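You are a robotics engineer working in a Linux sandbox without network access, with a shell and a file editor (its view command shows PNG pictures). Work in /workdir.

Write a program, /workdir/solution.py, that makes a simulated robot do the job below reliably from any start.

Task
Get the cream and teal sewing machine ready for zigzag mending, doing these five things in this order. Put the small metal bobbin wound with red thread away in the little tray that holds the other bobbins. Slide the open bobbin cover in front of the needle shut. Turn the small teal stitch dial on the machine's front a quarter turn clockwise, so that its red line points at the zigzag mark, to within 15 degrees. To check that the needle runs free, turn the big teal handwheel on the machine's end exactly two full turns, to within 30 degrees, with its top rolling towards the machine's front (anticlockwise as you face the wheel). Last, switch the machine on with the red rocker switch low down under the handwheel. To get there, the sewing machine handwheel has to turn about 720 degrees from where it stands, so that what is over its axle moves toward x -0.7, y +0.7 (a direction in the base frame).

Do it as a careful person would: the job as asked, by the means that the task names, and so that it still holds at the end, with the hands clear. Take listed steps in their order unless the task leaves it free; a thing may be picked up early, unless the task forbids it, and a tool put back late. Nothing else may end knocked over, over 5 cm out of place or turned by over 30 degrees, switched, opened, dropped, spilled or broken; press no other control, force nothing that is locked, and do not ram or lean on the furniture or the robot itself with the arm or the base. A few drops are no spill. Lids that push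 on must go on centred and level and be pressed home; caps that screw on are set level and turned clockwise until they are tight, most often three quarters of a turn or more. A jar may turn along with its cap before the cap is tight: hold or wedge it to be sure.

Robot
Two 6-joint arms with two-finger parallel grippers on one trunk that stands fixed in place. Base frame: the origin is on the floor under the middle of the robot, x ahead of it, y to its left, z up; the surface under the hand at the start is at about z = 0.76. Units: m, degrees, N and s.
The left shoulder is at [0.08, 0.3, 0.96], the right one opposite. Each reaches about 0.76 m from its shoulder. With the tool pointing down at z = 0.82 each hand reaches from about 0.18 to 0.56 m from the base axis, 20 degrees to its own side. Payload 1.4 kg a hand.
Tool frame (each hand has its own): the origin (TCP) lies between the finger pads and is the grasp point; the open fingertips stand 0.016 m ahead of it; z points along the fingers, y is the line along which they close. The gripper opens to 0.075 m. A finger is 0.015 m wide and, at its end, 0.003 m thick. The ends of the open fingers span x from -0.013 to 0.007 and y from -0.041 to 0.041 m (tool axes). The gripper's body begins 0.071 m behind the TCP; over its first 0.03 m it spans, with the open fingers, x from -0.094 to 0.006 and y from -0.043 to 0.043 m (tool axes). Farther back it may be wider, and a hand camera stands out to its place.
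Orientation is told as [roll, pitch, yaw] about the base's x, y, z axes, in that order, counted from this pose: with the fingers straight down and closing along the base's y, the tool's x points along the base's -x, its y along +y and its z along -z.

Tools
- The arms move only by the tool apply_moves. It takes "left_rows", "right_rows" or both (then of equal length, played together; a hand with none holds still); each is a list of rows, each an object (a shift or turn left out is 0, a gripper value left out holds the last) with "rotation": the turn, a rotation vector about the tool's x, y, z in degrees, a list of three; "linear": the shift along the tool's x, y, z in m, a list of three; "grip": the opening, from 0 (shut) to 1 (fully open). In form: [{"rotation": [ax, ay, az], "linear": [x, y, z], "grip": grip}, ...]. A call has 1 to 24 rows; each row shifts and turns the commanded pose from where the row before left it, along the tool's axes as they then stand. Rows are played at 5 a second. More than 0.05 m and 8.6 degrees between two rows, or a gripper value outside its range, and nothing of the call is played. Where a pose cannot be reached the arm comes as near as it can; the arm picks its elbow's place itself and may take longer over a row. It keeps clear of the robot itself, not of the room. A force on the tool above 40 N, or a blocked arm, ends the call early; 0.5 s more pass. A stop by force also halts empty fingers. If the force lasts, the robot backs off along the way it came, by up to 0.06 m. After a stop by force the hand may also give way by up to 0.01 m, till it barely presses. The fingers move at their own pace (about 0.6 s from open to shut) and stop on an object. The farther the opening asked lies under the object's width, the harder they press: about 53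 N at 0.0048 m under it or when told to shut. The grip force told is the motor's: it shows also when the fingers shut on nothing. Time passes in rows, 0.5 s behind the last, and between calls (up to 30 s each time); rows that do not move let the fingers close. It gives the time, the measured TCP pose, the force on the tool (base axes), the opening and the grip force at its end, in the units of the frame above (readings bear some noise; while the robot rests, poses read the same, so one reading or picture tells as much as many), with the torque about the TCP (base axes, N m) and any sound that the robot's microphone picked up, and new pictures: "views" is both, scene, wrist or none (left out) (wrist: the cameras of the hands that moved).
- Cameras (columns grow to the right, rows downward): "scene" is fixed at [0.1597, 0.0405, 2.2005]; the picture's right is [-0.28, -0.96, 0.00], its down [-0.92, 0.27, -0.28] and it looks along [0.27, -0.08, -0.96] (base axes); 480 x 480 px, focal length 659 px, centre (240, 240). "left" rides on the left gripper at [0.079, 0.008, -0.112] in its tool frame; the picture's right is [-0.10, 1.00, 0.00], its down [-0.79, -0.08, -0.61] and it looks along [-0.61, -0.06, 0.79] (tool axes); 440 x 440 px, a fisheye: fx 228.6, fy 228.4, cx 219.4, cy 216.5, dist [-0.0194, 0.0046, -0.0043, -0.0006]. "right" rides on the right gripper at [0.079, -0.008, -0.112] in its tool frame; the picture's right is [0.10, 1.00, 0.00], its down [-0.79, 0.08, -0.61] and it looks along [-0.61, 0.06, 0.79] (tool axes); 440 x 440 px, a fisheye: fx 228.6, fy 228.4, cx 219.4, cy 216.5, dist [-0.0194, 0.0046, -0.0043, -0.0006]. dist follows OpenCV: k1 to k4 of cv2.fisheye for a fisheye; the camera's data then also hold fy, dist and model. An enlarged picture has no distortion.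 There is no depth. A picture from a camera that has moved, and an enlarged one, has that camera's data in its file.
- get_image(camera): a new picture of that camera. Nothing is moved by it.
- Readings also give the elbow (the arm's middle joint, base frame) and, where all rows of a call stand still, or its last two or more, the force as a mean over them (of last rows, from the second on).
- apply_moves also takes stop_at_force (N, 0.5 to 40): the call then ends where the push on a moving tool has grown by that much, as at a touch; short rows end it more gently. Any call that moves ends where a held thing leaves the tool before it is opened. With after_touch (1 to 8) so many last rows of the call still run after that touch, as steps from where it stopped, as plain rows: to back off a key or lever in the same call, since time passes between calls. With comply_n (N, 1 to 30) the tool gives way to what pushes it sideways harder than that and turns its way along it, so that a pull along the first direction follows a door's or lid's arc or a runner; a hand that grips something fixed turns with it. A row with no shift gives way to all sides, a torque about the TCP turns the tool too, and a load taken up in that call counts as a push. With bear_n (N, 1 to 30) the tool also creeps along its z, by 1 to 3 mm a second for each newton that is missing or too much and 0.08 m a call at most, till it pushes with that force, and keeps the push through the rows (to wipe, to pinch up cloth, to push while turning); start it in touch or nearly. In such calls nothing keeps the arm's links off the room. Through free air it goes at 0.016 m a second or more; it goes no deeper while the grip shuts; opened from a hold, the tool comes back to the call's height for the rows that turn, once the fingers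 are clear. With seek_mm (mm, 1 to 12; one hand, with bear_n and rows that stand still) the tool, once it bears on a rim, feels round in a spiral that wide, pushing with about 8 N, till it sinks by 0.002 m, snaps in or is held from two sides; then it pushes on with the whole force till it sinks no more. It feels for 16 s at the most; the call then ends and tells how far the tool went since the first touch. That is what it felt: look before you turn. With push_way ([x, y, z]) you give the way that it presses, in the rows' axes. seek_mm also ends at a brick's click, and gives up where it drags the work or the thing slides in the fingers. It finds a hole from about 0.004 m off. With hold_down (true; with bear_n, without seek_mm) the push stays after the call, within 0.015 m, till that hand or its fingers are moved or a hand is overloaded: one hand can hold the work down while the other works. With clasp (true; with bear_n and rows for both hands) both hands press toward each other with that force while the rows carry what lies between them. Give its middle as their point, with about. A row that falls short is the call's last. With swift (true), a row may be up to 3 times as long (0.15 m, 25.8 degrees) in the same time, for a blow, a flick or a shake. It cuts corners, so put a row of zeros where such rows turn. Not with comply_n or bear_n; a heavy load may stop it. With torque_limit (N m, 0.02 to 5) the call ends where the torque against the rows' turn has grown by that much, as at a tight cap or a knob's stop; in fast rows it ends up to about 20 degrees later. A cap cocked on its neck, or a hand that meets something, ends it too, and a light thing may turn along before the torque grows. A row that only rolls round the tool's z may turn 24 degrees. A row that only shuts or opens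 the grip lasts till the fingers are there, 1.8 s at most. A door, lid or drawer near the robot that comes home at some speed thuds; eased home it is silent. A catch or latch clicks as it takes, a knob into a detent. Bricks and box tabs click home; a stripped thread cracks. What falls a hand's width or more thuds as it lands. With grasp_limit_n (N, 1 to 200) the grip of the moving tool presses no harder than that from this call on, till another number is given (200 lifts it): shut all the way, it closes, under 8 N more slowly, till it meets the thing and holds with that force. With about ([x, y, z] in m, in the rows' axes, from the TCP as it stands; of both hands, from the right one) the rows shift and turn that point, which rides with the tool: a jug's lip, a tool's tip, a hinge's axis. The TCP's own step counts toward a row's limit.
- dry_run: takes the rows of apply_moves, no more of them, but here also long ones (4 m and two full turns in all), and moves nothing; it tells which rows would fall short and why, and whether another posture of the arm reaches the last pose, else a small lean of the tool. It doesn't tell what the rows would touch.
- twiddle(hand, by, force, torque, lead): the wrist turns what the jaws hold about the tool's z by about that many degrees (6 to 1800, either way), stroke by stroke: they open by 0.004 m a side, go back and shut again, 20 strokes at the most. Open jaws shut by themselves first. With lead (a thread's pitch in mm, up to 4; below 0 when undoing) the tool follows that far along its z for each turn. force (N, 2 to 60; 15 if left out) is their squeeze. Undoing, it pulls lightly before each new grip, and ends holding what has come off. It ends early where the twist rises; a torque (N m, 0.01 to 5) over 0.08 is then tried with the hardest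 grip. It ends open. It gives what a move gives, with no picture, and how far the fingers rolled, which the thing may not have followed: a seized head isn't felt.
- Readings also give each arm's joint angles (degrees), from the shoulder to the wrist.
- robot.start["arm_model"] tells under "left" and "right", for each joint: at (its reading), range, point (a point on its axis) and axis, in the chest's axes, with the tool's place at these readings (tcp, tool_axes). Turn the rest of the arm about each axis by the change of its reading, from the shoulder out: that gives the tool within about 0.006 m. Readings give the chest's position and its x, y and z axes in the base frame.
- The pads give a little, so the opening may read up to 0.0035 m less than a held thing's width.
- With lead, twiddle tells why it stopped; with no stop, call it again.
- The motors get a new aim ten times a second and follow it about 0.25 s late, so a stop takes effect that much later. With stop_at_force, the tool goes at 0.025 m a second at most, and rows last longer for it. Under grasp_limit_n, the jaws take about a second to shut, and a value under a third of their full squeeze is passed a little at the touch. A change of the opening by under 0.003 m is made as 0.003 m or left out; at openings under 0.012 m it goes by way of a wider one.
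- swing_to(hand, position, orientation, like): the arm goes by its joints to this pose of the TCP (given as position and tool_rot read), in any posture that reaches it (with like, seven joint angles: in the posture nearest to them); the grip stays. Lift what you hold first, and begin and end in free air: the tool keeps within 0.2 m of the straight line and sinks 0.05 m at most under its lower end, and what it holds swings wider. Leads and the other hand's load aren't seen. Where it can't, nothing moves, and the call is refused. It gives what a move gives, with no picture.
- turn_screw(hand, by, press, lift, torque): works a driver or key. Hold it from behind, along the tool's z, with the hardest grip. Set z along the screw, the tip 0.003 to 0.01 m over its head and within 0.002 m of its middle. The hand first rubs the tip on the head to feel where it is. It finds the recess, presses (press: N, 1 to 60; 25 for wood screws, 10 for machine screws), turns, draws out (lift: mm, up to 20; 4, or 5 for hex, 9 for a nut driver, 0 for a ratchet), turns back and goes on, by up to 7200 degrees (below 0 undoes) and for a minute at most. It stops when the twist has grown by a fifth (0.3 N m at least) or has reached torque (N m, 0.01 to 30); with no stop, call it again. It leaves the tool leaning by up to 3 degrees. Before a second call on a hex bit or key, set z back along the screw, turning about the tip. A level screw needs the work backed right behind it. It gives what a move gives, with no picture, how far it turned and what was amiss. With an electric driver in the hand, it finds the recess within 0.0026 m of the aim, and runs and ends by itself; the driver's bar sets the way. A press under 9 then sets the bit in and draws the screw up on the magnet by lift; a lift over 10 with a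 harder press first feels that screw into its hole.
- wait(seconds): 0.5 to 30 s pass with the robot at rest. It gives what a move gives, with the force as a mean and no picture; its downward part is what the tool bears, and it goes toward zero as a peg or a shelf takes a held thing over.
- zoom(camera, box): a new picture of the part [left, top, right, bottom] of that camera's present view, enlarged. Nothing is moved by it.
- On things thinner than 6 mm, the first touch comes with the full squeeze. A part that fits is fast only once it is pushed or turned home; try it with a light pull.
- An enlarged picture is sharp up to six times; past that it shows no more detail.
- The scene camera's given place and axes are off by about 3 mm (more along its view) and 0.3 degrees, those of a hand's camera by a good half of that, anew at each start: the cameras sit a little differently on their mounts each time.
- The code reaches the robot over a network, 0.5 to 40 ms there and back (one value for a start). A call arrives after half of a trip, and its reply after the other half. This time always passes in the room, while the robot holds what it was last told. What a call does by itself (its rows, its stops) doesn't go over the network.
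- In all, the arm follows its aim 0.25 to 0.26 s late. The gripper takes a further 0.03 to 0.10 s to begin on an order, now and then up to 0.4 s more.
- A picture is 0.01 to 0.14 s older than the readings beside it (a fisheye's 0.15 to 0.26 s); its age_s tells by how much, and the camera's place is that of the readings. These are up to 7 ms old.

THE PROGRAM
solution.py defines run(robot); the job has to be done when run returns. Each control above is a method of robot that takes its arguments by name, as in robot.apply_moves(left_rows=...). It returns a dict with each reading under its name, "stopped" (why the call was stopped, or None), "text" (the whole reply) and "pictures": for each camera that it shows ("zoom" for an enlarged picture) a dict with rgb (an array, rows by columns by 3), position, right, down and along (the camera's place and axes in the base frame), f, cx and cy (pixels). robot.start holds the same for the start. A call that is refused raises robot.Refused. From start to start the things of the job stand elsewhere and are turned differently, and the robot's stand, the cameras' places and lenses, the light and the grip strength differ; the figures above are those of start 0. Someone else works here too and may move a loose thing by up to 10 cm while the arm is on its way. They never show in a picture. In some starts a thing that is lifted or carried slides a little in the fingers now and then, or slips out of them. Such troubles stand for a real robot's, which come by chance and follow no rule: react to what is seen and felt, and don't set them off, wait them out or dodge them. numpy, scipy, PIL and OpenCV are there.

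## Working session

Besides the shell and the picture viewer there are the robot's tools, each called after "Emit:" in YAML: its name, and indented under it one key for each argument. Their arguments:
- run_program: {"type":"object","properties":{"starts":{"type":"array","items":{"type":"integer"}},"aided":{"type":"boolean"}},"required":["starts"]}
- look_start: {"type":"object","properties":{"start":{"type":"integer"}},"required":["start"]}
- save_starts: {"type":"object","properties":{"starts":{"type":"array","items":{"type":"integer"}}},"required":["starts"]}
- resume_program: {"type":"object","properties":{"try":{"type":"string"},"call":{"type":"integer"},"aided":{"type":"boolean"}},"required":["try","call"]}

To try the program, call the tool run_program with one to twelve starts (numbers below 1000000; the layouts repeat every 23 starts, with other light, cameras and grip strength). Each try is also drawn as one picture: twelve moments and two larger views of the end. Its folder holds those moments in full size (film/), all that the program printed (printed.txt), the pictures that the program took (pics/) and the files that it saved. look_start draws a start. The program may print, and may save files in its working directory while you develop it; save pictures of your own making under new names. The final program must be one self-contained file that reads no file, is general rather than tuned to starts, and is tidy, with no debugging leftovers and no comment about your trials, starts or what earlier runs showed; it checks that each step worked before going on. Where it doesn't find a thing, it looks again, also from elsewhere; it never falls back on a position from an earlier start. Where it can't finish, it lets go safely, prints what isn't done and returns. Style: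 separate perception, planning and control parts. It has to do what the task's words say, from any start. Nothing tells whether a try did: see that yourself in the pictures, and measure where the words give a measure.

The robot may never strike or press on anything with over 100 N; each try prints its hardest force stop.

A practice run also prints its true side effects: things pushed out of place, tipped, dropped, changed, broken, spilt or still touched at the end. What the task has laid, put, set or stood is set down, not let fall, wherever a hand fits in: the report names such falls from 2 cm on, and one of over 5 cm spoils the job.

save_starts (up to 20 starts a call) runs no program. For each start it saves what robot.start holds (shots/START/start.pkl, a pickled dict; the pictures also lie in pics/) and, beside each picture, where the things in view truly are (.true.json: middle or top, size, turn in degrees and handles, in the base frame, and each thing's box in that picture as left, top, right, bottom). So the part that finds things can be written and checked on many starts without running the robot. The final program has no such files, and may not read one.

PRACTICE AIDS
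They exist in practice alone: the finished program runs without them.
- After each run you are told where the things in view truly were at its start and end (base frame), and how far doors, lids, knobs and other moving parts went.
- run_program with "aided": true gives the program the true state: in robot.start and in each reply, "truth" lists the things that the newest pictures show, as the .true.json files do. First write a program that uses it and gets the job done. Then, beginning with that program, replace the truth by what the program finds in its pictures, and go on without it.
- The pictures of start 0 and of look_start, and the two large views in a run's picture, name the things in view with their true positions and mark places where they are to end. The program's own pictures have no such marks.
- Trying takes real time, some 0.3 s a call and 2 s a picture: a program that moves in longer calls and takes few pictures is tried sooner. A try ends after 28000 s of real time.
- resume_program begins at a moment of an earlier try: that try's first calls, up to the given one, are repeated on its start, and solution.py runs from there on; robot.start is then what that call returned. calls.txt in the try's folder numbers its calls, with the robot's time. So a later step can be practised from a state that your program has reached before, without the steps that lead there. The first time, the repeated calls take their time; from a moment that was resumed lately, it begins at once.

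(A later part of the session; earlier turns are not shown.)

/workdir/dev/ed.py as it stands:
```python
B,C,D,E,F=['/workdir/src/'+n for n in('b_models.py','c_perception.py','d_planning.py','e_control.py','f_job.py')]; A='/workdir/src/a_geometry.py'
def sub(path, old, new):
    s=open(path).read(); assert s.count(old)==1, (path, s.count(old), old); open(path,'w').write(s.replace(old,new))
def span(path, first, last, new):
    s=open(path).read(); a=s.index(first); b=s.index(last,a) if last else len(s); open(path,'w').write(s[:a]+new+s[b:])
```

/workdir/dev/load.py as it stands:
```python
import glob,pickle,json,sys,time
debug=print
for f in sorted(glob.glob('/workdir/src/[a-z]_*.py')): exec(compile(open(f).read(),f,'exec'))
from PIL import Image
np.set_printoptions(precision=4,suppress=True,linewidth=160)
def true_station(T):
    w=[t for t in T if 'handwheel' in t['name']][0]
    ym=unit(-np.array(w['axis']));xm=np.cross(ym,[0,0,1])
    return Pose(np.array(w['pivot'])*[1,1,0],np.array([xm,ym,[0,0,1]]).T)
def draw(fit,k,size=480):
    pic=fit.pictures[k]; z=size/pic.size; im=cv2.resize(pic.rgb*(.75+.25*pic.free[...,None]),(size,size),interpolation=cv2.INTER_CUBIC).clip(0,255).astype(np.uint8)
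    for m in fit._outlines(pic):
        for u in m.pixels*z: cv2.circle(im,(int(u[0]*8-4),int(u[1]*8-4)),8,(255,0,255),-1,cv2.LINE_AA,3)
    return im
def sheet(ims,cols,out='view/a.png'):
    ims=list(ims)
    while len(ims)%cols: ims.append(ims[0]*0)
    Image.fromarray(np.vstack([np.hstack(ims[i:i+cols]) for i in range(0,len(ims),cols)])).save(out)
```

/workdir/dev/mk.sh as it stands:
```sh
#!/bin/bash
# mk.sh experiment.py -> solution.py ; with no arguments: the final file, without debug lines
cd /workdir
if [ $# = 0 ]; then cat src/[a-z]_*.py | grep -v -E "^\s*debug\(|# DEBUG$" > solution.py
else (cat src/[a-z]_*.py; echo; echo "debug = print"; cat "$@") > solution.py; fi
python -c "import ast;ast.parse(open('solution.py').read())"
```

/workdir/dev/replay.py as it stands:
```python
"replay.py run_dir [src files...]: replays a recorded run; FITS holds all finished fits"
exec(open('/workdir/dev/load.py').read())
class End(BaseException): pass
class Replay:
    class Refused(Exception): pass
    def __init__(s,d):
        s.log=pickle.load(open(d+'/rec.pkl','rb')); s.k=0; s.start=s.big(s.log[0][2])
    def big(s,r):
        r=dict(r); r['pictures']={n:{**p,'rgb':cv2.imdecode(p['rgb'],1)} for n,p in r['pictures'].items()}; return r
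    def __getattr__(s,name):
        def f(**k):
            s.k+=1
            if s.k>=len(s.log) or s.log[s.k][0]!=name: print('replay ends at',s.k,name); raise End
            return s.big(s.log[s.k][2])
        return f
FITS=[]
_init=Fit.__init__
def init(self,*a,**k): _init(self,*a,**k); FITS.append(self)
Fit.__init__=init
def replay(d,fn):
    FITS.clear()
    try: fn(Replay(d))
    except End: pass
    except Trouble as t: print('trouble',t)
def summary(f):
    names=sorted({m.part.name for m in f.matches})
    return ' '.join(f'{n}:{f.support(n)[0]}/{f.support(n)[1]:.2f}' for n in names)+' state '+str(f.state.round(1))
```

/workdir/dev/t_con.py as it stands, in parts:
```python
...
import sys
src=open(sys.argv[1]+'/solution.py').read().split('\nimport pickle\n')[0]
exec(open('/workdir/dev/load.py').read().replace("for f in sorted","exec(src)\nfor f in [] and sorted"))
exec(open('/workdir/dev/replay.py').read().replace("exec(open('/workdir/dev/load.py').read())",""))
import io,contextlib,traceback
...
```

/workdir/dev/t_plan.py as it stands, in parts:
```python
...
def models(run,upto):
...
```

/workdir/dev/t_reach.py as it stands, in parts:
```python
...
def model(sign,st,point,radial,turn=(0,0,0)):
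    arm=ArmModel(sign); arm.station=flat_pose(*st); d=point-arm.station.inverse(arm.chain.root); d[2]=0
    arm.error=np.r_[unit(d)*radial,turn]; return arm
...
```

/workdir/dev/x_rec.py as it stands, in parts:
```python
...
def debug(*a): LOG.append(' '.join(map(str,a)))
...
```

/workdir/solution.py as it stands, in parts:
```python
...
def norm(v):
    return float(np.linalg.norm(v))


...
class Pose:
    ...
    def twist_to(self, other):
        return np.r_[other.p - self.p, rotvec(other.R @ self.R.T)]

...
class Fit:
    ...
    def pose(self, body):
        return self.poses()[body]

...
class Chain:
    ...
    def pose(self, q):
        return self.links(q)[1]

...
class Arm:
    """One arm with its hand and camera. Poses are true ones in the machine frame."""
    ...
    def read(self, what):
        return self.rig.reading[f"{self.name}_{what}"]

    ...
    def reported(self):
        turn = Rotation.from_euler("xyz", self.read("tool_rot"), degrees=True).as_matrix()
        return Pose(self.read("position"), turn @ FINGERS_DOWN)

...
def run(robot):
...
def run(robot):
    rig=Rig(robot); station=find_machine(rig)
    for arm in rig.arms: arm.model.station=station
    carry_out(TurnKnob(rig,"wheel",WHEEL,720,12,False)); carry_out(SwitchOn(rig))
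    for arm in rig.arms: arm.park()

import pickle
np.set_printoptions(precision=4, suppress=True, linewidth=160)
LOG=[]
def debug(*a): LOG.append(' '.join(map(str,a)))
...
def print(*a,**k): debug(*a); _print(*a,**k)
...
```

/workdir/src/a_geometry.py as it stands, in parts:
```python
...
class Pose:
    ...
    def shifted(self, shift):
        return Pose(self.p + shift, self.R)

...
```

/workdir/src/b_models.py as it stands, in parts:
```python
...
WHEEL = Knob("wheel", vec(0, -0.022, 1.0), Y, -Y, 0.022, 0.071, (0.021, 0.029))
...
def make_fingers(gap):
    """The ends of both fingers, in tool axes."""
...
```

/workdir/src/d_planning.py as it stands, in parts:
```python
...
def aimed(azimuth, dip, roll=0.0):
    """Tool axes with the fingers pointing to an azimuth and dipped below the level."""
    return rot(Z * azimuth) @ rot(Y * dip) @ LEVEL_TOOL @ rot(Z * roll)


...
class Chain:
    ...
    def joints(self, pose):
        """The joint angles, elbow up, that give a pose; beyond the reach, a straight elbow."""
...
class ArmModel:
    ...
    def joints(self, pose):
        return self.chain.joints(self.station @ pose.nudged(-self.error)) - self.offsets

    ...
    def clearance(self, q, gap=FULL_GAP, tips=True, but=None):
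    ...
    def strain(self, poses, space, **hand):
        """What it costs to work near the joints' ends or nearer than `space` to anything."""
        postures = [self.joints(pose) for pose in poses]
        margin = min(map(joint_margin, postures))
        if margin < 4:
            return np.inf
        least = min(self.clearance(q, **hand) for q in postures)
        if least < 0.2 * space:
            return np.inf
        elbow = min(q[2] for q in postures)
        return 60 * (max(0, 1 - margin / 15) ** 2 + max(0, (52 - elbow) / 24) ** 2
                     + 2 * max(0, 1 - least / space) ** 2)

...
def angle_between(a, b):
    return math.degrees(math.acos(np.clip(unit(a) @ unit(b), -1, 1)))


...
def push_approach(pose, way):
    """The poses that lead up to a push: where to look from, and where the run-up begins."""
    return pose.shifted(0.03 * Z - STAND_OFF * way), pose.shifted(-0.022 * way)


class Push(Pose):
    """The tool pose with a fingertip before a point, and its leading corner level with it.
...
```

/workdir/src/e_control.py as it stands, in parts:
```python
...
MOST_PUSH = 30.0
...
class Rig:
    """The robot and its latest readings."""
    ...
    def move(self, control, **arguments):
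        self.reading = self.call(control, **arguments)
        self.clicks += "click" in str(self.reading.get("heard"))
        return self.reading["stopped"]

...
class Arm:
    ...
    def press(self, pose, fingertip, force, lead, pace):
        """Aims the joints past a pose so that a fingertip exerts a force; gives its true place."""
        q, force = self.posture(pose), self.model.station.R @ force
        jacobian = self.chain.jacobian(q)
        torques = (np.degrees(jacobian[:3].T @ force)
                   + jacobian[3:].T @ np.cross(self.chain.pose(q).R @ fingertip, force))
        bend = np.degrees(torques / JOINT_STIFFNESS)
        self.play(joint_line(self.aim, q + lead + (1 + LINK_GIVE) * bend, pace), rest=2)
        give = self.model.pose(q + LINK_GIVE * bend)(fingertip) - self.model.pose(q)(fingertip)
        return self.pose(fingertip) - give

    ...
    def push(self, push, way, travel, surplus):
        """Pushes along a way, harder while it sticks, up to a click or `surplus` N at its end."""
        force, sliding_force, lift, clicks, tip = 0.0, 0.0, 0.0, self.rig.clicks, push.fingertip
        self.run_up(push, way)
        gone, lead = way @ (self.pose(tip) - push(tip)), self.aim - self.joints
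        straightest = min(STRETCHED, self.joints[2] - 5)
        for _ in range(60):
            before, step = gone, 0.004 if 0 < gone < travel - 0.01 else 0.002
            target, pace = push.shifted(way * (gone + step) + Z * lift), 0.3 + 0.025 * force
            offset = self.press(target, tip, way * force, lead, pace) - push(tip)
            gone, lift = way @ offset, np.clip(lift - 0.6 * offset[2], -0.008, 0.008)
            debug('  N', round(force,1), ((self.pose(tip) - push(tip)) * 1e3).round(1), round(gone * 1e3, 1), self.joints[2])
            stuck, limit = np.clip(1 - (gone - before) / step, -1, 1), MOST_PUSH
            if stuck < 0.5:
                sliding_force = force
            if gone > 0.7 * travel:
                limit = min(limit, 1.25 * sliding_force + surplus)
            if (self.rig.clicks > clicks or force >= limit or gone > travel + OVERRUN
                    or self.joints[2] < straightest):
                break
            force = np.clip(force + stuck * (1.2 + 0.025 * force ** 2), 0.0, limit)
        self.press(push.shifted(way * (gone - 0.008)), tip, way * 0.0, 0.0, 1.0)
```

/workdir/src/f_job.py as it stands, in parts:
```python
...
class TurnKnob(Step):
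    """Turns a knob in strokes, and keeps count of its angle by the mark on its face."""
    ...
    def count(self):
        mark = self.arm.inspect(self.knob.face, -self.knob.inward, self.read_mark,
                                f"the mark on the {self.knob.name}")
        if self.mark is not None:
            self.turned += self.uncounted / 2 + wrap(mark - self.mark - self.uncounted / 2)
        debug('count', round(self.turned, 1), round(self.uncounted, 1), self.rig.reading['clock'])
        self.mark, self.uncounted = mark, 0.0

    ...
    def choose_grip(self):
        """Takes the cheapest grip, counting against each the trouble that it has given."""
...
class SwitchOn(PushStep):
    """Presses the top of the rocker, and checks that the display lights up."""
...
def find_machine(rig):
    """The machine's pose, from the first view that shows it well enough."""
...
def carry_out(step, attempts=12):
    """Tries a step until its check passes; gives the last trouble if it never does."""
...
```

```bash
cd /workdir && cat > dev/t_blk.py <<'E'
"t_blk.py run_dir : lead of the command in the last presses"
import sys
src=open(sys.argv[1]+'/solution.py').read().split('\nimport pickle\n')[0]
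exec(open('/workdir/dev/load.py').read().replace("for f in sorted","exec(src)\nfor f in [] and sorted"))
exec(open('/workdir/dev/replay.py').read().replace("exec(open('/workdir/dev/load.py').read())",""))
import io,contextlib,traceback
R=Replay(sys.argv[1]); out=[]; last=[]
_p=Arm.play
def desc(self,q,aim):
    t=self.chain.pose(q).twist_to(self.chain.pose(aim)); return f"lead {(aim-q).round(1)} {norm(t[:3])*1e3:.0f} mm {norm(t[3:]):.1f} deg"
def play(self,aims,*a,**k):
    who=traceback.extract_stack()[-2].name; q=self.joints; a0=self.aim
    try: r=_p(self,aims,*a,**k)
    except Stopped as s:
        row=int(str(s).split('row')[1].split()[0]); aim=aims[min(row,len(aims))-1]
        out.append(f"{sys.argv[1][5:]} {R.k} {who} BLOCK {'blocked' in str(s)} row {row}/{len(aims)} from {desc(self,q,a0)} to {desc(self,q,aim)} F {R.log[R.k][2][self.name+'_wrist_force']}"); raise
    if who=='press':
        d=norm(self.chain.pose(self.aim).p-self.reported.p)
        if last and d<0.5*last[0] and last[0]>0.04: out.append(last[1])
        last[:]=[d,f"{sys.argv[1][5:]} {R.k} ok {len(aims)} rows {desc(self,self.joints,self.aim)} F {R.log[R.k][2][self.name+'_wrist_force']}"]
    return r
Arm.play=play
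with contextlib.redirect_stdout(io.StringIO()):
    try: run(R)
    except End: pass
print('\n'.join(out))
E
(for r in 036_start35 036_start32 035_start32 019_start72 019_start58 017_start31 017_start30 018_start46 017_start35 026_start2322; do echo runs/$r; done | OMP_NUM_THREADS=1 timeout 570 xargs -P2 -n1 python dev/t_blk.py) 2>&1| cut -c1-220 | grep .
```

```text
036_start32 482 press BLOCK True row 6/4 from lead [ 5.9 -1.3 -0.8 -1.2 -6.9  2. ] 96 mm 12.7 deg to lead [ 8.4 -1.4 -0.9 -1.7 -9.4  2.6] 133 mm 17.5 deg F [-1.4, -1.7, 1.0]
036_start35 428 press BLOCK True row 5/3 from lead [ 5.5 -0.2 -0.4 -3.7 -7.4  2.2] 89 mm 12.9 deg to lead [ 7.4 -0.2 -0.5 -4.  -9.2  2.6] 117 mm 16.4 deg F [-2.8, -2.1, 0.9]
036_start35 427 ok 3 rows lead [ 5.5 -0.2 -0.4 -3.7 -7.4  2.2] 89 mm 12.9 deg F [-5.9, -12.4, -0.2]
036_start35 477 ok 3 rows lead [ 5.1  0.3 -2.3  0.9 -5.3  0.8] 79 mm 10.3 deg F [-3.9, -12.4, 1.5]
036_start35 523 ok 3 rows lead [ 4.1 -0.3 -1.1  0.  -6.5  1.1] 71 mm 10.4 deg F [-2.4, -10.0, -0.7]
035_start32 425 press BLOCK True row 6/4 from lead [ 5.  -1.5  2.4 -4.9 -6.4  2.2] 81 mm 11.4 deg to lead [ 6.9 -1.6  2.3 -5.2 -8.3  2.7] 110 mm 15.1 deg F [0.1, -1.1, 0.0]
035_start32 424 ok 2 rows lead [ 5.  -1.5  2.4 -4.9 -6.4  2.2] 81 mm 11.4 deg F [-5.2, -11.3, 0.1]
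035_start32 470 press BLOCK True row 5/3 from lead [ 4.7 -1.3  0.6 -2.3 -5.3  1.1] 74 mm 9.9 deg to lead [ 6.  -1.2  0.3 -2.4 -6.4  1.5] 93 mm 12.3 deg F [0.9, -0.8, -0.6]
035_start32 469 ok 3 rows lead [ 4.7 -1.3  0.6 -2.3 -5.3  1.1] 74 mm 9.9 deg F [6.1, -8.4, -1.5]
035_start32 504 ok 3 rows lead [ 3.5 -0.6  0.4 -0.2 -4.9  0.8] 59 mm 8.2 deg F [3.3, -5.9, -0.7]
019_start72 472 ok 7 rows lead [  4.2  -1.5  -3.8 -14.3 -10.9   3.8] 136 mm 25.4 deg F [-17.8, -15.5, 1.3]
019_start58 128 ok 3 rows lead [-0.8 -0.2 -5.3 -5.4 -5.1 -0.5] 66 mm 11.6 deg F [-34.6, 0.0, 5.9]
019_start58 769 ok 4 rows lead [ 5.5  0.   1.3 -1.7 -7.7  2.6] 92 mm 12.8 deg F [10.0, -8.5, 0.7]
017_start31 411 ok 5 rows lead [  9.   -0.6  -0.9  -2.1 -12.5   3.8] 127 mm 20.2 deg F [-5.2, -22.0, 1.5]
017_start30 339 ok 4 rows lead [  7.4   0.5  -1.3  -6.2 -10.2   3.2] 117 mm 18.0 deg F [-9.0, -21.0, 4.4]
017_start30 398 ok 4 rows lead [ 6.6  0.9 -1.5 -4.5 -9.1  2.2] 104 mm 15.9 deg F [-7.7, -19.5, 3.3]
018_start46 453 ok 5 rows lead [ 3.2 -0.7 -3.8 -9.5 -9.5  3.2] 98 mm 19.2 deg F [-14.4, -11.8, 0.9]
017_start35 506 ok 3 rows lead [ 5.8  1.3 -1.3 -2.1 -8.2  2.5] 96 mm 13.7 deg F [-9.7, -13.2, 3.8]
026_start2322 452 press BLOCK True row 6/4 from lead [ 8.2  0.4 -0.5 -3.  -9.6  3.2] 120 mm 17.1 deg to lead [  9.4   0.5  -0.7  -3.2 -10.6   3.5] 136 mm 19.2 deg F [-10.5, -2.2, 2.6]
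026_start2322 451 ok 4 rows lead [ 8.2  0.4 -0.5 -3.  -9.6  3.2] 120 mm 17.1 deg F [-6.5, -20.2, 3.1]
026_start2322 496 ok 4 rows lead [ 6.3  0.8 -1.5 -0.4 -6.9  1.4] 91 mm 12.8 deg F [7.0, -13.8, -0.3]
```

```bash
cd /workdir && python - <<'X'
exec(open('dev/ed.py').read())
sub(E,"force + stuck * (1.2 + 0.025 * force ** 2)","force + stuck * 1.4")
sub(E,"debug('  N', round(force,1), ((self.pose(tip) - push(tip)) * 1e3).round(1), round(gone * 1e3, 1), self.joints[2])","debug('  N', round(force,1), (offset * 1e3).round(1), round(lift * 1e3, 1), self.joints[2], (self.aim - self.joints).round(1))")
X
cat > dev/x13.py <<'E'

def run(robot):
    global SWITCH_TOP, MOST_PUSH
    rig=Rig(robot); station=find_machine(rig)
    for arm in rig.arms: arm.model.station=station
    w=TurnKnob(rig,"wheel",WHEEL,720,12,False); w.choose_grip(); w.count()
    top=SWITCH_TOP; SWITCH_TOP=top-Z*0.016; MOST_PUSH=22
    carry_out(SwitchOn(rig),1)
    SWITCH_TOP=top
    carry_out(SwitchOn(rig),4)
E
dev/mk.sh dev/x13.py dev/x_rec.py
```

```text
(no output)
```

Emit:
run_program:
  starts: [32]
  aided: true

```text
start 32: the program ran to its end; ended at 264 s after 194 calls; force stops 0; side effects: none; picture: runs/037_start32/film.png
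truly, at the start (base frame, m): bobbin middle [0.544, 0.181, 0.766], turned -101.0 degrees; bobbin tray top [0.52, 0.32, 0.763], turned 180.0 degrees; sewing machine bobbin cover middle [0.643, 0.29, 0.837], slid to 0.042 (shut 0.0, open 0.042); sewing machine stitch dial middle [0.69, 0.007, 0.96], turned to 0.0 degrees (shut 0.0, open 180.0); sewing machine handwheel middle [0.77, -0.062, 1.0], turned to -0.0 degrees (shut 0.0, open 360.0); sewing machine power switch middle [0.75, -0.054, 0.805], turned to -7.0 degrees (shut -7.0, open 7.0); bobbin middle [0.469, 0.3, 0.77], turned 90.0 degrees; bobbin middle [0.469, 0.34, 0.77], turned 90.0 degrees; bobbin middle [0.503, 0.34, 0.77], turned 90.0 degrees; thread spool middle [0.512, -0.22, 0.786], turned -180.0 degrees; bobbin tray middle [0.52, 0.32, 0.766], turned 180.0 degrees; bobbin middle [0.537, 0.3, 0.77], turned 90.0 degrees; bobbin middle [0.537, 0.34, 0.77], turned 90.0 degrees; bobbin middle [0.571, 0.3, 0.77], turned 90.0 degrees; thread spool middle [0.532, -0.17, 0.786], turned -180.0 degrees; bobbin middle [0.571, 0.34, 0.77], turned 90.0 degrees
truly, at the end (base frame, m): bobbin middle [0.544, 0.181, 0.766], turned -101.0 degrees; bobbin tray top [0.52, 0.32, 0.763], turned 180.0 degrees; sewing machine bobbin cover middle [0.643, 0.29, 0.837], slid to 0.042 (shut 0.0, open 0.042); sewing machine stitch dial middle [0.69, 0.007, 0.96], turned to 0.0 degrees (shut 0.0, open 180.0); sewing machine handwheel middle [0.77, -0.062, 1.0], turned to 0.0 degrees (shut 0.0, open 360.0); sewing machine power switch middle [0.75, -0.054, 0.805], turned to 7.0 degrees (shut -7.0, open 7.0); sewing machine middle [0.77, 0.16, 0.915], turned -90.0 degrees; sewing machine speed slider middle [0.71, 0.182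, 1.011], slid to 0.0 (shut 0.0, open 0.05); thread spool middle [0.512, -0.12, 0.786], turned -180.0 degrees; thread spool middle [0.532, -0.17, 0.786], turned -180.0 degrees; sewing machine start button middle [0.712, 0.288, 0.95], slid to -0.0 (shut 0.0, open 0.002); thread spool middle [0.512, -0.22, 0.786], turned -180.0 degrees; pin cushion middle [0.652, -0.258, 0.78]; sewing machine needle bar middle [0.76, 0.289, 0.892], slid to 0.0 (shut 0.0, open 0.011); bobbin middle [0.469, 0.34, 0.77], turned 90.0 degrees; sewing machine presser foot middle [0.776, 0.29, 0.89], slid to 0.0119 (shut 0.0, open 0.012)
truly, parts that move: sewing machine bobbin cover slides from 0 (shut) to 42 (open) mm: 42 at the start, 42 to 42 on the way, 42 at the end; sewing machine stitch dial turns from 0 (shut) to 180 (open) degrees: 0 at the start, 0 to 0 on the way, 0 at the end; sewing machine handwheel turns from 0 (shut) to 360 (open) degrees: -0 at the start, -0 to -0 on the way, 0 at the end; sewing machine power switch turns from -7 (shut) to 7 (open) degrees: -7 at the start, -7 to 7 on the way, 7 at the end; sewing desk right top drawer slides from 0 (shut) to 343 (open) mm: 0 at the start, 0 to 0 on the way, 0 at the end; sewing machine speed slider slides from 0 (shut) to 50 (open) mm: 0 at the start, 0 to 0 on the way, 0 at the end; sewing machine start button slides from 0 (shut) to 2 (open) mm: -0 at the start, -0 to -0 on the way, -0 at the end; sewing machine needle bar slides from 0 (shut) to 11 (open) mm: 0 at the start, 0 to 0 on the way, 0 at the end
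STOP 42 stopped in row 4 (right hand): the arm was blocked (hand on something outside); the commanded pose is now the measured one
Trying to switch the machine on: stopped in row 4 (right hand): the arm was blocked (hand on something outside); the commanded pose is now the measured one.
STOP 81 stopped in row 4 (right hand): the arm was blocked (hand on something outside); the commanded pose is now the measured one
Trying to switch the machine on: stopped in row 4 (right hand): the arm was blocked (hand on something outside); the commanded pose is now the measured one.
STOP 141 stopped in row 4 (right hand): the arm was blocked (hand on something outside); the commanded pose is now the measured one
Trying to switch the machine on: stopped in row 4 (right hand): the arm was blocked (hand on something outside); the commanded pose is now the measured one.
```

```bash
cd /workdir && cut -c1-130 runs/037_start32/log.txt
```

```text
   2 right 0.012 70 -100 -75
   8   V ['wheel'] True 96/1.00 1.0 [  8.4  -1.2 -14.1] [0. 0. 0. 0. 0. 0.] 47.9
   8 count 0.0 0.0 15.1
   8  poke 0.0 [-20. 116.  32.] [  90.2 -348.9  -27.7] [15. 77. 41. -6. 71.  4.]
  13   V ['switch'] True 78/0.89 1.0 [2.6 0.3 2. ] [-0.   0.3  0.2  2.9  1.2  2. ] 47.9
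  15  poke 0.0 [-20. 116.  32.] [  90.2 -348.9  -27.7] [15. 76. 43. -6. 71.  4.]
  19   V ['switch'] True 72/0.83 0.23 [ 0.6  0.1 -1.5] [-0.2  0.2  0.2  2.7  0.8  2.3] 50.0
  25   V ['switch'] True 74/0.83 0.25 [-0.4 -0.4  0.6] [-0.3  0.2  0.1  2.8  0.6  2.1] 48.0
  28   R [  0.1 -15.9   0.8] [ 0.3  0.7  0.1 -0.2  0.6  0.4]
  29   R [ -0.2 -12.3   0.8] [ 0.2  0.8  0.1 -0.3  0.5  0.5]
  30   R [-0.1 -9.8 -1.5] [ 0.3  0.7  0.  -0.2  0.5  0.6]
  31   R [-0.  -5.8 -0.1] [ 0.2  0.8 -0.2  0.2  0.2  0.3]
  32   R [-0.7 -2.4  0.4] [ 0.2  1.  -0.4  0.1  0.2  0.2]
  33   N 0.0 [ 0.3 -1.1 -0.8] 0.5 43.6 [ 0.3  0.6  0.1 -0.1  0.4  0.2]
  34   N 0.5 [ 0.4  0.1 -0.6] 0.8 43.3 [ 0.5  0.7  0.1 -0.3 -0.1  0.2]
  35   N 1.1 [ 0.8  0.2 -0.8] 1.3 43.2 [ 0.8  0.7 -0.1 -0.4 -0.9  0.3]
  36   N 2.4 [ 0.9  0.  -1. ] 1.9 43.2 [ 1.4  0.7 -0.1 -0.7 -1.8  0.4]
  37   N 3.8 [ 1.7  0.3 -2. ] 3.0 43.4 [ 2.   0.4 -0.3  0.1 -2.9  0.6]
  38   N 5.0 [ 1.3  0.7 -3.8] 5.3 43.8 [ 2.6  0.2 -0.8  0.5 -3.8  0.7]
  39   N 6.1 [ 0.4  0.5 -3.6] 7.5 43.7 [ 3.1  0.1 -0.9 -0.1 -4.7  0.9]
  40   N 7.5 [ 0.6  0.6 -3.5] 8.0 43.4 [ 3.6 -0.2 -0.6 -0.4 -5.8  1.1]
  41   N 8.9 [ 1.1  0.3 -2.9] 8.0 43.5 [ 4.3 -0.2 -0.8 -0.5 -6.8  1.4]
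  42 STOP 42 stopped in row 4 (right hand): the arm was blocked (hand on something outside); the commanded pose is now the measure
  42 Trying to switch the machine on: stopped in row 4 (right hand): the arm was blocked (hand on something outside); the commande
  43  poke 0.0 [-15. 115.  49.] [  90.2 -349.9  -12.1] [11. 80. 36. -6. 58. 15.]
  47   V ['switch'] True 75/0.86 0.41 [-2.   3.   0.6] [-0.3  0.2  0.1  3.   0.6  2.1] 38.9
  52  poke 0.0 [-15. 115.  49.] [  90.2 -349.9  -12.1] [11. 81. 35. -5. 58. 15.]
  56   V ['switch'] True 73/0.85 0.21 [ 0.3 -0.7 -0.2] [-0.3  0.2  0.1  3.1  0.6  2. ] 39.4
  61   V ['switch'] True 80/0.89 0.26 [ 0.5 -2.6  0.6] [-0.3  0.2  0.1  3.2  0.6  2. ] 37.2
  66   R [  0.8 -12.8   6.2] [ 0.2 -0.6  0.7 -0.3  1.5 -0.8]
  67   R [  0.8 -11.2   1.4] [ 0.  -0.6  0.8 -0.3  1.3 -0.8]
  68   R [-2.  -9.4 -5.2] [-0.  -0.3 -0.5  0.4  1.1 -0.6]
  69   R [ 1.6 -6.3  7.5] [-0.   0.4 -0.7  0.5  1.1 -0.4]
  70   R [ 0.6 -3.6  1.1] [ 0.1  0.3 -0.4  0.5  1.3 -0.1]
  71   N 0.0 [ 0.6 -1.3 -0.1] 0.1 33.4 [ 0.1 -0.1  0.6 -0.1  1.1 -0.5]
  72   N 0.0 [ 1.4 -0.3  0.2] -0.0 32.4 [ 0.2 -0.4  1.1 -0.3  1.2 -0.5]
  73   N 0.7 [-0.3  0.6 -5.9] 3.5 33.3 [ 0.5 -0.4 -0.1  0.1  0.6 -0.3]
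  74   N 1.5 [-0.2  1.1 -6.8] 7.6 32.5 [ 0.8 -1.   0.6 -0.3 -0.1 -0.3]
  75   N 2.6 [-0.8  1.  -6.9] 8.0 32.8 [ 1.3 -1.2  0.2 -0.3 -0.8 -0.2]
  76   N 4.0 [-1.1  1.2 -6.2] 8.0 32.5 [ 2.  -1.2  0.5 -1.1 -1.7  0.1]
  77   N 5.2 [-1.2  0.9 -6.8] 8.0 32.7 [ 2.5 -1.1  0.2 -1.4 -2.6  0.3]
  78   N 6.6 [-1.2  1.3 -8.1] 8.0 32.7 [ 3.1 -1.3  0.2 -1.  -3.4  0.4]
  79   N 7.7 [-1.   1.4 -8.9] 8.0 33.0 [ 3.6 -1.2 -0.2 -0.9 -4.   0.5]
  80   N 9.1 [-2.2  1.4 -8.1] 8.0 33.0 [ 4.3 -0.9 -0.3 -1.9 -4.9  0.8]
  81 STOP 81 stopped in row 4 (right hand): the arm was blocked (hand on something outside); the commanded pose is now the measure
  81 Trying to switch the machine on: stopped in row 4 (right hand): the arm was blocked (hand on something outside); the commande
  87   V ['display', 'dial'] True 107/0.98 1.0 [ 1.4  3.8 -1.5] [-0.3  0.2  0.1  3.2  0.5  2. ] 83.6
  87 display [0.     0.     0.0015] 1.0
  87  poke 0.0 [-15. 115.  49.] [  90.2 -349.9  -12.1] [11. 80. 35. -5. 58. 15.]
  92   V ['switch'] True 77/0.89 1.0 [-1.4  1.1  2.2] [-0.5  0.3 -0.2  3.4  0.3  1.9] 38.4
  97   V ['switch'] True 77/0.89 0.26 [ 0.3  0.2 -2.4] [-0.5  0.2 -0.2  3.6  0.3  1.9] 42.8
  99  poke 0.0 [-15. 115.  49.] [  90.2 -349.9  -12.1] [11. 80. 35. -6. 58. 15.]
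 103   V ['switch'] True 77/0.89 0.22 [ 0.7 -3.1  0.7] [-0.5  0.2 -0.2  3.6  0.3  1.9] 41.1
 115   V ['switch'] True 77/0.86 0.25 [-0.5 -0.3 -1.1] [-0.5  0.2 -0.2  3.6  0.3  1.9] 38.5
 122   R [ -0.6 -10.4   1.2] [ 0.1 -0.1  1.6  0.8  0.8 -0.6]
 123   R [ -0.8 -10.4   0.4] [ 0.2 -0.1  1.4  1.   1.4 -0.8]
 124   R [-2.1 -8.7 -5.9] [ 0.2  0.1  0.1  1.5  1.2 -0.7]
 125   R [ 1.7 -4.4  6. ] [ 0.1  0.3  0.8  1.1  1.1 -0.6]
 126   R [-0.2 -4.3 -0.3] [ 0.1  0.6  0.4  1.3  1.1 -0.4]
 127   N 0.0 [-0.7 -2.7 -0.6] 0.3 35.4 [ 0.2  0.9 -0.4  1.5  1.1 -0.3]
 128   N 0.3 [-1.5  0.3 -3.8] 2.6 35.1 [ 0.2  0.6 -0.4  1.6  0.8 -0.2]
 129   N 0.0 [-1.1  0.4 -2.2] 3.9 34.6 [ 0.2  0.7 -0.6  1.5  1.  -0.2]
 130   N 1.3 [ 0.1  0.8 -3.2] 5.8 33.2 [ 0.8 -0.2  0.8  0.8  0.1  0. ]
 131   N 2.5 [-1.6  0.9 -4.8] 8.0 33.8 [ 1.4 -0.1  0.1  0.4 -0.7  0.1]
 132   N 3.8 [-0.6  1.1 -4.1] 8.0 32.5 [ 2.  -0.8  1.4 -0.4 -1.4  0.3]
 133   N 5.0 [-0.7  1.4 -4.9] 8.0 32.4 [ 2.6 -0.9  1.4 -0.4 -2.2  0.4]
 134   N 6.2 [-2.3  1.1 -6.1] 8.0 33.9 [ 3.2 -0.2 -0.2  0.2 -2.8  0.6]
 135   N 7.6 [-2.2  1.9 -8.7] 8.0 34.8 [ 3.7 -0.2 -1.1  1.1 -3.8  0.9]
 136   N 8.5 [ -4.5   2.1 -11.2] 8.0 34.9 [ 4.   0.1 -1.4  0.1 -4.6  1.1]
 137   N 9.8 [ -6.    2.4 -13.3] 8.0 34.4 [ 4.5 -0.1 -1.  -1.2 -5.4  1.3]
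 138   N 10.9 [ -7.2   2.6 -16.2] 8.0 34.6 [ 5.1 -0.1 -1.3 -1.6 -6.2  1.6]
 139   N 12.2 [-10.1   3.7 -22.7] 8.0 34.8 [ 5.5 -0.4 -1.6 -2.1 -6.9  1.8]
 140   N 12.8 [ -9.5   3.7 -22.8] 8.0 34.9 [ 5.9 -0.3 -2.  -2.  -7.5  1.9]
 141 STOP 141 stopped in row 4 (right hand): the arm was blocked (hand on something outside); the commanded pose is now the measur
 141 Trying to switch the machine on: stopped in row 4 (right hand): the arm was blocked (hand on something outside); the commande
 147   V ['display', 'dial'] True 107/0.97 1.0 [0.6 2.8 1.1] [-0.5  0.3 -0.2  3.5  0.3  1.9] 85.7
 147 display [0.0002 0.0014 0.0027] 1.0
 147  poke 0.0 [-20. 116.  32.] [  90.2 -348.9  -11.7] [15. 74. 43. -4. 71.  4.]
 152   V ['switch'] True 76/0.87 0.9 [-0.3  0.6  1.5] [-0.5  0.3 -0.4  3.6  0.2  1.9] 46.8
 154  poke 0.0 [-20. 116.  32.] [  90.2 -348.9  -11.7] [14. 74. 46. -8. 71.  5.]
 158   V ['switch'] True 72/0.83 0.25 [ 1.3 -3.2 -0.2] [-0.5  0.3 -0.4  3.7  0.3  1.8] 50.6
 170   V ['switch'] True 73/0.82 0.25 [-0.6  1.2 -2.3] [-0.5  0.3 -0.5  3.9  0.3  1.8] 50.2
 174   R [ 1.3 -8.6  1.9] [ 0.1 -0.3  1.6  0.6  1.4 -0.9]
 175   R [-0.5 -7.4 -1. ] [ 0.2 -0.2  1.4  0.5  1.3 -1. ]
 176   R [-0.2 -5.9  0.3] [ 0.1 -0.1  1.4  0.3  1.3 -0.9]
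 177   R [ 0.1 -4.6  1. ] [ 0.1  0.1  1.2  0.4  1.2 -0.8]
 178   R [ 0.1 -4.1  1.2] [ 0.3  0.4  0.8  0.7  1.3 -0.7]
 179   N 0.0 [ 0.2 -0.9  1.2] -0.7 44.1 [ 0.2  0.4  0.7  1.   1.2 -0.5]
 180   N 0.0 [1.3 0.6 0.4] -0.9 43.5 [ 0.2  0.4  0.7  1.2  0.9 -0.4]
 181   N 0.3 [ 2.4  1.  -1.2] -0.2 42.8 [ 0.4  0.1  1.   1.   0.2 -0.3]
 182   N 1.4 [ 1.9  1.  -2.6] 1.3 42.4 [ 0.9 -0.1  1.3  0.3 -0.7 -0.1]
 183   N 2.8 [ 0.1  0.6 -6.1] 5.0 42.7 [ 1.5 -0.3  0.9 -0.  -1.7 -0. ]
 184   N 4.2 [ 0.   0.8 -4.1] 7.5 42.2 [ 2.1 -0.7  1.3 -0.5 -2.6  0.2]
 185   N 5.5 [-0.7  0.9 -5.9] 8.0 42.5 [ 2.7 -0.9  0.8 -0.4 -3.4  0.4]
 186 HEARD 186 click
 186   N 6.8 [-1.   3.3 -5.4] 8.0 42.2 [ 3.1 -1.   1.  -0.7 -4.5  0.5]
 194   V ['display', 'dial'] True 104/0.95 0.89 [-0.4  1.2  1. ] [-0.5  0.3 -0.5  3.9  0.3  1.8] 83.3
 194 display [0.3559 0.4489 0.521 ] 1.0
 194 done switch the machine on 264.3
```

```bash
cd /workdir && cat > /tmp/t.py <<'E'
import sys; sys.argv=['','none']
exec(open('/workdir/dev/t_plan.py').read())
for run in ('024_start685','035_start35'):
  arm=models(run,lambda r:r['p'][1]<-0.0 and r['p'][2]<0.88)['right']; rows=[]
  for az,dip,roll in itertools.product(range(15,61,5),range(0,41,5),range(-105,106,15)):
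    R=aimed(az,dip,roll); p=Push(SWITCH_TOP,R,Y,0.0); st=[*push_approach(p,Y),p,p.shifted(Y*0.004)]; qs=[arm.joints(s) for s in st]
    if min(map(joint_margin,qs))<4: continue
    cl=min(arm.clearance(q,0.0,False) for q in qs)
    if cl<0.005: continue
    sl=angle_between(Y,R@Z); e=min(q[2] for q in qs)
    rows.append((round(sl**2/100+arm.strain(st,0.025,gap=0.0,tips=False)),(az,dip,roll),round(sl),round(e),round(cl*1e3)))
  print(run); [print('  ',r) for r in sorted(rows)[:14]]
E
python /tmp/t.py
```

```text
024_start685
   (90, (15, 10, 75), 75, 65, 12)
   (90, (35, 20, 15), 57, 44, 9)
   (91, (20, 10, 75), 70, 62, 10)
   (92, (15, 15, 75), 76, 63, 11)
   (96, (15, 20, 75), 76, 61, 11)
   (97, (15, 30, 105), 77, 56, 12)
   (98, (15, 25, 105), 76, 61, 12)
   (98, (20, 20, 45), 71, 55, 9)
   (102, (15, 25, 90), 76, 58, 10)
   (102, (20, 15, 60), 71, 60, 9)
   (102, (20, 15, 75), 71, 61, 9)
   (103, (40, 20, 15), 53, 37, 8)
   (105, (15, 20, 90), 76, 62, 9)
   (105, (15, 20, 105), 76, 63, 10)
035_start35
   (54, (45, 20, 30), 48, 39, 16)
   (66, (40, 25, 30), 54, 37, 17)
   (70, (40, 20, 30), 53, 47, 10)
   (76, (35, 25, 30), 59, 44, 11)
   (81, (35, 25, 15), 59, 45, 10)
   (81, (40, 20, 15), 53, 50, 8)
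   (81, (40, 25, 15), 54, 40, 11)
   (83, (35, 20, 15), 57, 54, 9)
   (90, (15, 10, 75), 75, 72, 12)
   (91, (20, 10, 75), 70, 70, 10)
   (92, (15, 15, 75), 76, 71, 11)
   (93, (15, 30, 105), 77, 64, 12)
   (94, (15, 25, 105), 76, 68, 12)
   (94, (25, 30, 45), 69, 44, 10)
```

```bash
cd /workdir && python - <<'X'
exec(open('dev/ed.py').read())
sub(E,"force + stuck * 1.4","force + stuck * (1.2 + 0.1 * force)")
sub(E,'''bend, pace), rest=2)
''','''bend, pace), rest=0)
        self.rig.move("wait", seconds=0.5)
''')
sub(D,"max(0, (52 - elbow) / 24) ** 2","max(0, (52 - elbow) / 17) ** 2")
X
dev/mk.sh dev/x13.py dev/x_rec.py
```

```text
(no output)
```

Emit:
run_program:
  starts: [32]
  aided: true

```text
start 32: the program ran to its end; ended at 231 s after 190 calls; force stops 0; side effects: none; picture: runs/038_start32/film.png
truly, at the start (base frame, m): bobbin middle [0.544, 0.181, 0.766], turned -101.0 degrees; bobbin tray top [0.52, 0.32, 0.763], turned 180.0 degrees; sewing machine bobbin cover middle [0.643, 0.29, 0.837], slid to 0.042 (shut 0.0, open 0.042); sewing machine stitch dial middle [0.69, 0.007, 0.96], turned to 0.0 degrees (shut 0.0, open 180.0); sewing machine handwheel middle [0.77, -0.062, 1.0], turned to -0.0 degrees (shut 0.0, open 360.0); sewing machine power switch middle [0.75, -0.054, 0.805], turned to -7.0 degrees (shut -7.0, open 7.0); bobbin middle [0.469, 0.3, 0.77], turned 90.0 degrees; bobbin middle [0.469, 0.34, 0.77], turned 90.0 degrees; bobbin middle [0.503, 0.34, 0.77], turned 90.0 degrees; thread spool middle [0.512, -0.22, 0.786], turned -180.0 degrees; bobbin tray middle [0.52, 0.32, 0.766], turned 180.0 degrees; bobbin middle [0.537, 0.3, 0.77], turned 90.0 degrees; bobbin middle [0.537, 0.34, 0.77], turned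 90.0 degrees; bobbin middle [0.571, 0.3, 0.77], turned 90.0 degrees; thread spool middle [0.532, -0.17, 0.786], turned -180.0 degrees; bobbin middle [0.571, 0.34, 0.77], turned 90.0 degrees
truly, at the end (base frame, m): bobbin middle [0.544, 0.181, 0.766], turned -101.0 degrees; bobbin tray top [0.52, 0.32, 0.763], turned 180.0 degrees; sewing machine bobbin cover middle [0.643, 0.29, 0.837], slid to 0.042 (shut 0.0, open 0.042); sewing machine stitch dial middle [0.69, 0.007, 0.96], turned to 0.0 degrees (shut 0.0, open 180.0); sewing machine handwheel middle [0.77, -0.062, 1.0], turned to 0.0 degrees (shut 0.0, open 360.0); sewing machine power switch middle [0.75, -0.054, 0.805], turned to 7.0 degrees (shut -7.0, open 7.0); sewing machine middle [0.77, 0.16, 0.915], turned -90.0 degrees; sewing machine speed slider middle [0.71, 0.182, 1.011], slid to 0.0 (shut 0.0, open 0.05); thread spool middle [0.512, -0.12, 0.786], turned -180.0 degrees; thread spool middle [0.532, -0.17, 0.786], turned -180.0 degrees; sewing machine start button middle [0.712, 0.288, 0.95], slid to -0.0 (shut 0.0, open 0.002); thread spool middle [0.512, -0.22, 0.786], turned -180.0 degrees; pin cushion middle [0.652, -0.258, 0.78]; sewing machine needle bar middle [0.76, 0.289, 0.892], slid to 0.0 (shut 0.0, open 0.011); sewing machine presser foot middle [0.776, 0.29, 0.89], slid to 0.0119 (shut 0.0, open 0.012); bobbin middle [0.469, 0.34, 0.77], turned 90.0 degrees
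truly, parts that move: sewing machine bobbin cover slides from 0 (shut) to 42 (open) mm: 42 at the start, 42 to 42 on the way, 42 at the end; sewing machine stitch dial turns from 0 (shut) to 180 (open) degrees: 0 at the start, 0 to 0 on the way, 0 at the end; sewing machine handwheel turns from 0 (shut) to 360 (open) degrees: -0 at the start, -0 to -0 on the way, 0 at the end; sewing machine power switch turns from -7 (shut) to 7 (open) degrees: -7 at the start, -7 to 7 on the way, 7 at the end; sewing desk right top drawer slides from 0 (shut) to 343 (open) mm: 0 at the start, 0 to 0 on the way, 0 at the end; sewing machine speed slider slides from 0 (shut) to 50 (open) mm: 0 at the start, 0 to 0 on the way, 0 at the end; sewing machine start button slides from 0 (shut) to 2 (open) mm: -0 at the start, -0 to -0 on the way, -0 at the end; sewing machine needle bar slides from 0 (shut) to 11 (open) mm: 0 at the start, 0 to 0 on the way, 0 at the end
STOP 54 stopped in row 3 (right hand): the arm was blocked (hand on something outside); the commanded pose is now the measured one
Trying to switch the machine on: stopped in row 3 (right hand): the arm was blocked (hand on something outside); the commanded pose is now the measured one.
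STOP 117 stopped in row 3 (right hand): the arm was blocked (hand on something outside); the commanded pose is now the measured one
Trying to switch the machine on: stopped in row 3 (right hand): the arm was blocked (hand on something outside); the commanded pose is now the measured one.
```

```bash
cd /workdir && grep -v " V " runs/038_start32/log.txt | cut -c1-130
```

```text
   2 right 0.012 70 -100 -75
   8 count 0.0 0.0 15.1
   8  poke 0.0 [-20. 116.  32.] [  90.2 -348.9  -27.7] [15. 77. 42. -6. 71.  4.]
  15  poke 0.0 [-20. 116.  32.] [  90.2 -348.9  -27.7] [15. 76. 43. -6. 71.  4.]
  29   R [  1.1 -16.9   1.3] [ 0.2  0.8  0.2 -0.2  0.3  0.3]
  30   R [ -0.2 -12.2   0.9] [ 0.2  0.8  0.4 -0.5  0.5  0.5]
  31   R [ -1.  -10.6  -2.8] [ 0.2  0.8  0.  -0.3  0.6  0.3]
  32   R [ 0.6 -6.9 -2.4] [ 0.2  0.6 -0.1  0.1  0.1  0.2]
  33   R [ 0.1 -3.8  0.6] [ 0.3  0.7 -0.4  0.4  0.1  0.1]
  35   N 0.0 [-0.5 -0.6  0.4] -0.2 44.3 [ 0.2  0.7 -0.  -0.   0.1  0. ]
  37   N 0.0 [-0.3 -0.2  0.3] -0.4 44.3 [ 0.4  0.9 -0.7  0.1  0.1  0.1]
  39   N 1.0 [ 0.5 -0.  -0.2] -0.3 43.5 [ 0.9  0.6  0.  -0.4 -0.7  0.3]
  41   N 2.2 [ 1.2  0.4 -0.4] -0.0 43.3 [ 1.3  0.5  0.1 -0.6 -1.9  0.5]
  43   N 3.3 [ 1.4  0.4 -0.2] 0.1 43.2 [ 1.8  0.4  0.1 -0.8 -2.6  0.6]
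  45   N 4.8 [ 2.   0.4 -0.6] 0.5 43.1 [ 2.6  0.2  0.1 -0.9 -3.8  0.7]
  47   N 6.5 [ 2.2  0.6 -2.4] 1.9 43.7 [ 3.3  0.2 -0.6 -0.2 -5.2  1. ]
  49   N 8.1 [ 1.8  0.4 -2.1] 3.2 43.7 [ 4.1  0.1 -0.7 -0.4 -6.2  1.3]
  51   N 10.1 [ 2.5  0.6 -1.9] 4.3 43.2 [ 4.8 -0.3 -0.2 -1.1 -8.   1.6]
  53   N 12.1 [ 2.2  0.5 -2.1] 5.6 43.2 [ 5.8 -0.3 -0.3 -1.7 -9.5  1.9]
  54 STOP 54 stopped in row 3 (right hand): the arm was blocked (hand on something outside); the commanded pose is now the measure
  54 Trying to switch the machine on: stopped in row 3 (right hand): the arm was blocked (hand on something outside); the commande
  55  poke 0.0 [-10. 115.  46.] [  90.2 -350.2  -12.1] [ 12.  76.  45. -12.  64.  18.]
  71  poke 0.0 [-10. 115.  46.] [  90.2 -350.2  -12.1] [ 12.  76.  45. -12.  63.  18.]
  90   R [ -1.  -10.7  -5.2] [ 0.1 -1.3  2.2 -0.3  1.2 -1.4]
  91   R [ -1.9 -10.2  -7.5] [ 0.2 -2.   2.2 -0.2  1.7 -1.3]
  92   R [-2.9 -7.3 -9.3] [ 0.1 -2.3  1.7 -0.4  1.4 -1.2]
  93   R [-1.2 -5.7 -3.7] [ 0.1 -2.4  1.4 -0.4  1.4 -1.1]
  94   R [ 0.5 -3.6  1.8] [ 0.1 -2.3  1.4 -0.4  1.3 -0.9]
  96   N 0.0 [ 0.1 -2.1  1.8] -1.1 45.6 [ 0.2 -2.   1.1 -0.2  1.4 -0.7]
  98   N 0.3 [ 0.5 -1.   2.9] -2.8 45.4 [ 0.3 -1.6  1.  -0.5  0.9 -0.7]
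 100   N 0.9 [ 2.5 -1.   5.1] -5.8 44.9 [ 0.6 -1.4  1.2 -0.9  0.1 -0.7]
 102   N 2.2 [ 2.8 -1.1  5. ] -8.0 44.8 [ 1.2 -1.1  1.2 -1.3 -0.7 -0.5]
 104   N 3.6 [0.8 8.  7.7] -8.0 44.9 [ 1.3 -0.8  1.  -0.8 -1.1 -0.4]
 106   N 2.0 [2.6 9.1 9. ] -8.0 43.8 [ 1.2 -0.4  0.5 -0.4  0.2 -0.4]
 108   N 2.6 [3.8 9.1 9. ] -8.0 43.7 [ 1.5 -0.4  0.4 -0.4 -0.8 -0.4]
 110   N 4.1 [4.  9.  8.6] -8.0 43.5 [ 2.2 -0.4  0.5 -0.9 -1.7 -0.2]
 112   N 5.7 [4.1 9.2 9. ] -8.0 43.4 [ 3.  -0.6  0.6 -1.1 -2.6  0. ]
 114   N 7.3 [4.6 9.5 9. ] -8.0 43.3 [ 3.7 -0.6  0.6 -1.2 -3.5  0.2]
 116   N 8.9 [5.1 9.6 8.7] -8.0 43.4 [ 4.5 -0.7  0.4 -0.9 -4.5  0.4]
 117 STOP 117 stopped in row 3 (right hand): the arm was blocked (hand on something outside); the commanded pose is now the measur
 117 Trying to switch the machine on: stopped in row 3 (right hand): the arm was blocked (hand on something outside); the commande
 123 display [0.     0.     0.0008] 1.0
 123  poke 0.0 [-10. 115.  46.] [  90.2 -350.2  -12.1] [ 12.  76.  45. -12.  63.  18.]
 136  poke 0.0 [-10. 115.  46.] [  90.2 -350.2  -12.1] [ 12.  76.  45. -13.  64.  18.]
 155   R [ 3.1 -9.  13.5] [-0.1  0.3  1.7  0.4  1.1 -0.4]
 156   R [  0.3 -10.2   1.9] [-0.   0.3  2.   0.2  1.3 -0.4]
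 157   R [-0.3 -8.7 -2.4] [-0.   0.   1.9  0.3  1.3 -0.4]
 158   R [-1.6 -5.5 -3.3] [-0.1  0.1  1.5  0.2  1.2 -0.3]
 159   R [-0.9 -3.2 -1.8] [-0.1  0.2  1.3  0.1  1.2 -0.1]
 161   N 0.0 [ 0.5 -2.3  0.7] -0.4 44.8 [0.1 0.2 1.5 0.1 1.2 0. ]
 163   N 0.6 [0.1 0.7 0.6] -0.8 44.7 [ 0.1  0.2  1.4 -0.   0.7  0.1]
 165   N 0.0 [1.  0.7 0.4] -1.0 44.1 [ 0.   0.2  1.5  0.1  1.3 -0. ]
 167   N 1.2 [ 1.5  1.3 -0.2] -0.9 44.0 [ 0.6  0.1  1.6 -0.   0.1  0.1]
 169   N 2.1 [ 1.8  1.2 -0.4] -0.7 43.8 [ 1.1  0.   1.6 -0.5 -0.5  0.2]
 171   N 3.6 [ 2.5  1.6 -1.5] 0.3 44.1 [ 1.7 -0.2  1.3  0.3 -1.4  0.2]
 173   N 4.8 [ 1.6  1.6 -2.6] 1.8 44.2 [ 2.2 -0.2  1.1 -0.  -2.2  0.6]
 175   N 6.5 [ 2.1  2.  -2.5] 3.4 44.0 [ 3.  -0.5  1.3 -0.1 -3.2  0.7]
 177   N 7.9 [ 2.   2.1 -2.2] 4.7 44.0 [ 3.7 -0.6  1.2 -0.2 -4.1  1.1]
 179   N 9.8 [ 2.5  2.4 -2.1] 6.0 44.0 [ 4.7 -0.8  1.1 -0.1 -5.2  1.3]
 180 HEARD 180 click
 181   N 11.7 [ 1.7  4.  -1.1] 6.7 43.9 [ 5.4 -0.8  1.1 -0.6 -6.3  1.9]
 190 display [0.3691 0.4597 0.5284] 1.0
 190 done switch the machine on 231.4
```

```bash
cd /workdir && cat > /tmp/t.py <<'E'
exec(open('/workdir/dev/load.py').read())
np.set_printoptions(precision=1)
pts=np.vstack([p.points for p in make_fingers(0.0).parts])
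for a in ((45,20,30),(40,20,30),(35,25,15),(45,25,30),(45,30,45),(25,10,75),(50,35,45)):
    R=aimed(*a); p=Push(SWITCH_TOP,R,Y,0.0); P=(p(pts)-SWITCH_TOP)*1e3
    depth=P[:,1]-P[:,2]*-np.tan(np.radians(7))
    o=np.argsort(-depth)[:6]
    print(a,' | '.join(f"{(pts[k]*1e3).round(0)}->{P[k]}" for k in o[:4]))
E
python /tmp/t.py; ls runs/038_start32/film
```

```text
(45, 20, 30) [ 4.  2. 16.]->[-3.5  1.6  2.7] | [-6.  2. 16.]->[ 2.   0.1 10.8] | [ 7.  2. 13.]->[-6.7  0.2  1.5] | [ 4.  0. 16.]->[-2.5 -0.1  1.7]
(40, 20, 30) [ 4.  2. 16.]->[-3.3  1.6  2.7] | [-6.  2. 16.]->[ 2.1 -0.3 10.8] | [ 7.  2. 13.]->[-6.6  0.5  1.5] | [ 4.  0. 16.]->[-2.4 -0.1  1.7]
(35, 25, 15) [-6.  2. 16.]->[ 1.6  2.4 10.9] | [ 4.  2. 16.]->[-3.1  2.2  2.2] | [-6.  0. 16.]->[ 2.7  0.5 10.4] | [-6. -0. 16.]->[ 2.9  0.  10.3]
(45, 25, 30) [-6.  2. 16.]->[ 2.4  0.8 10.4] | [ 4.  2. 16.]->[-3.7  1.7  2.6] | [ 7.  2. 13.]->[-6.9  0.3  1.7] | [-6.  0. 16.]->[ 3.4 -0.9  9.4]
(45, 30, 45) [ 4.  2. 16.]->[-3.7  1.4  2.7] | [ 7.  2. 13.]->[-7.2  0.5  2.4] | [-6.  2. 16.]->[ 3.7 -1.1  8.8] | [ 4.  0. 16.]->[-3.1 -0.3  1.3]
(25, 10, 75) [ 7.  2. 13.]->[-5.2  0.3  2.7] | [ 7.  0. 13.]->[-5.3 -0.4  0.6] | [ 4.  2. 16.]->[-1.7 -0.9  2.9] | [ 7. -0. 13.]->[-5.3 -0.6 -0. ]
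(50, 35, 45) [ 4.  2. 16.]->[-4.   1.6  2.5] | [-6.  2. 16.]->[4.  0.2 8.3] | [ 7.  2. 13.]->[-7.4  0.4  2.5] | [ 4.  0. 16.]->[-3.4 -0.   1.3]
00_0s.png
01_22s.png
02_39s.png
03_57s.png
04_74s.png
05_91s.png
06_102s.png
07_121s.png
08_146s.png
09_174s.png
10_205s.png
11_231s.png
```

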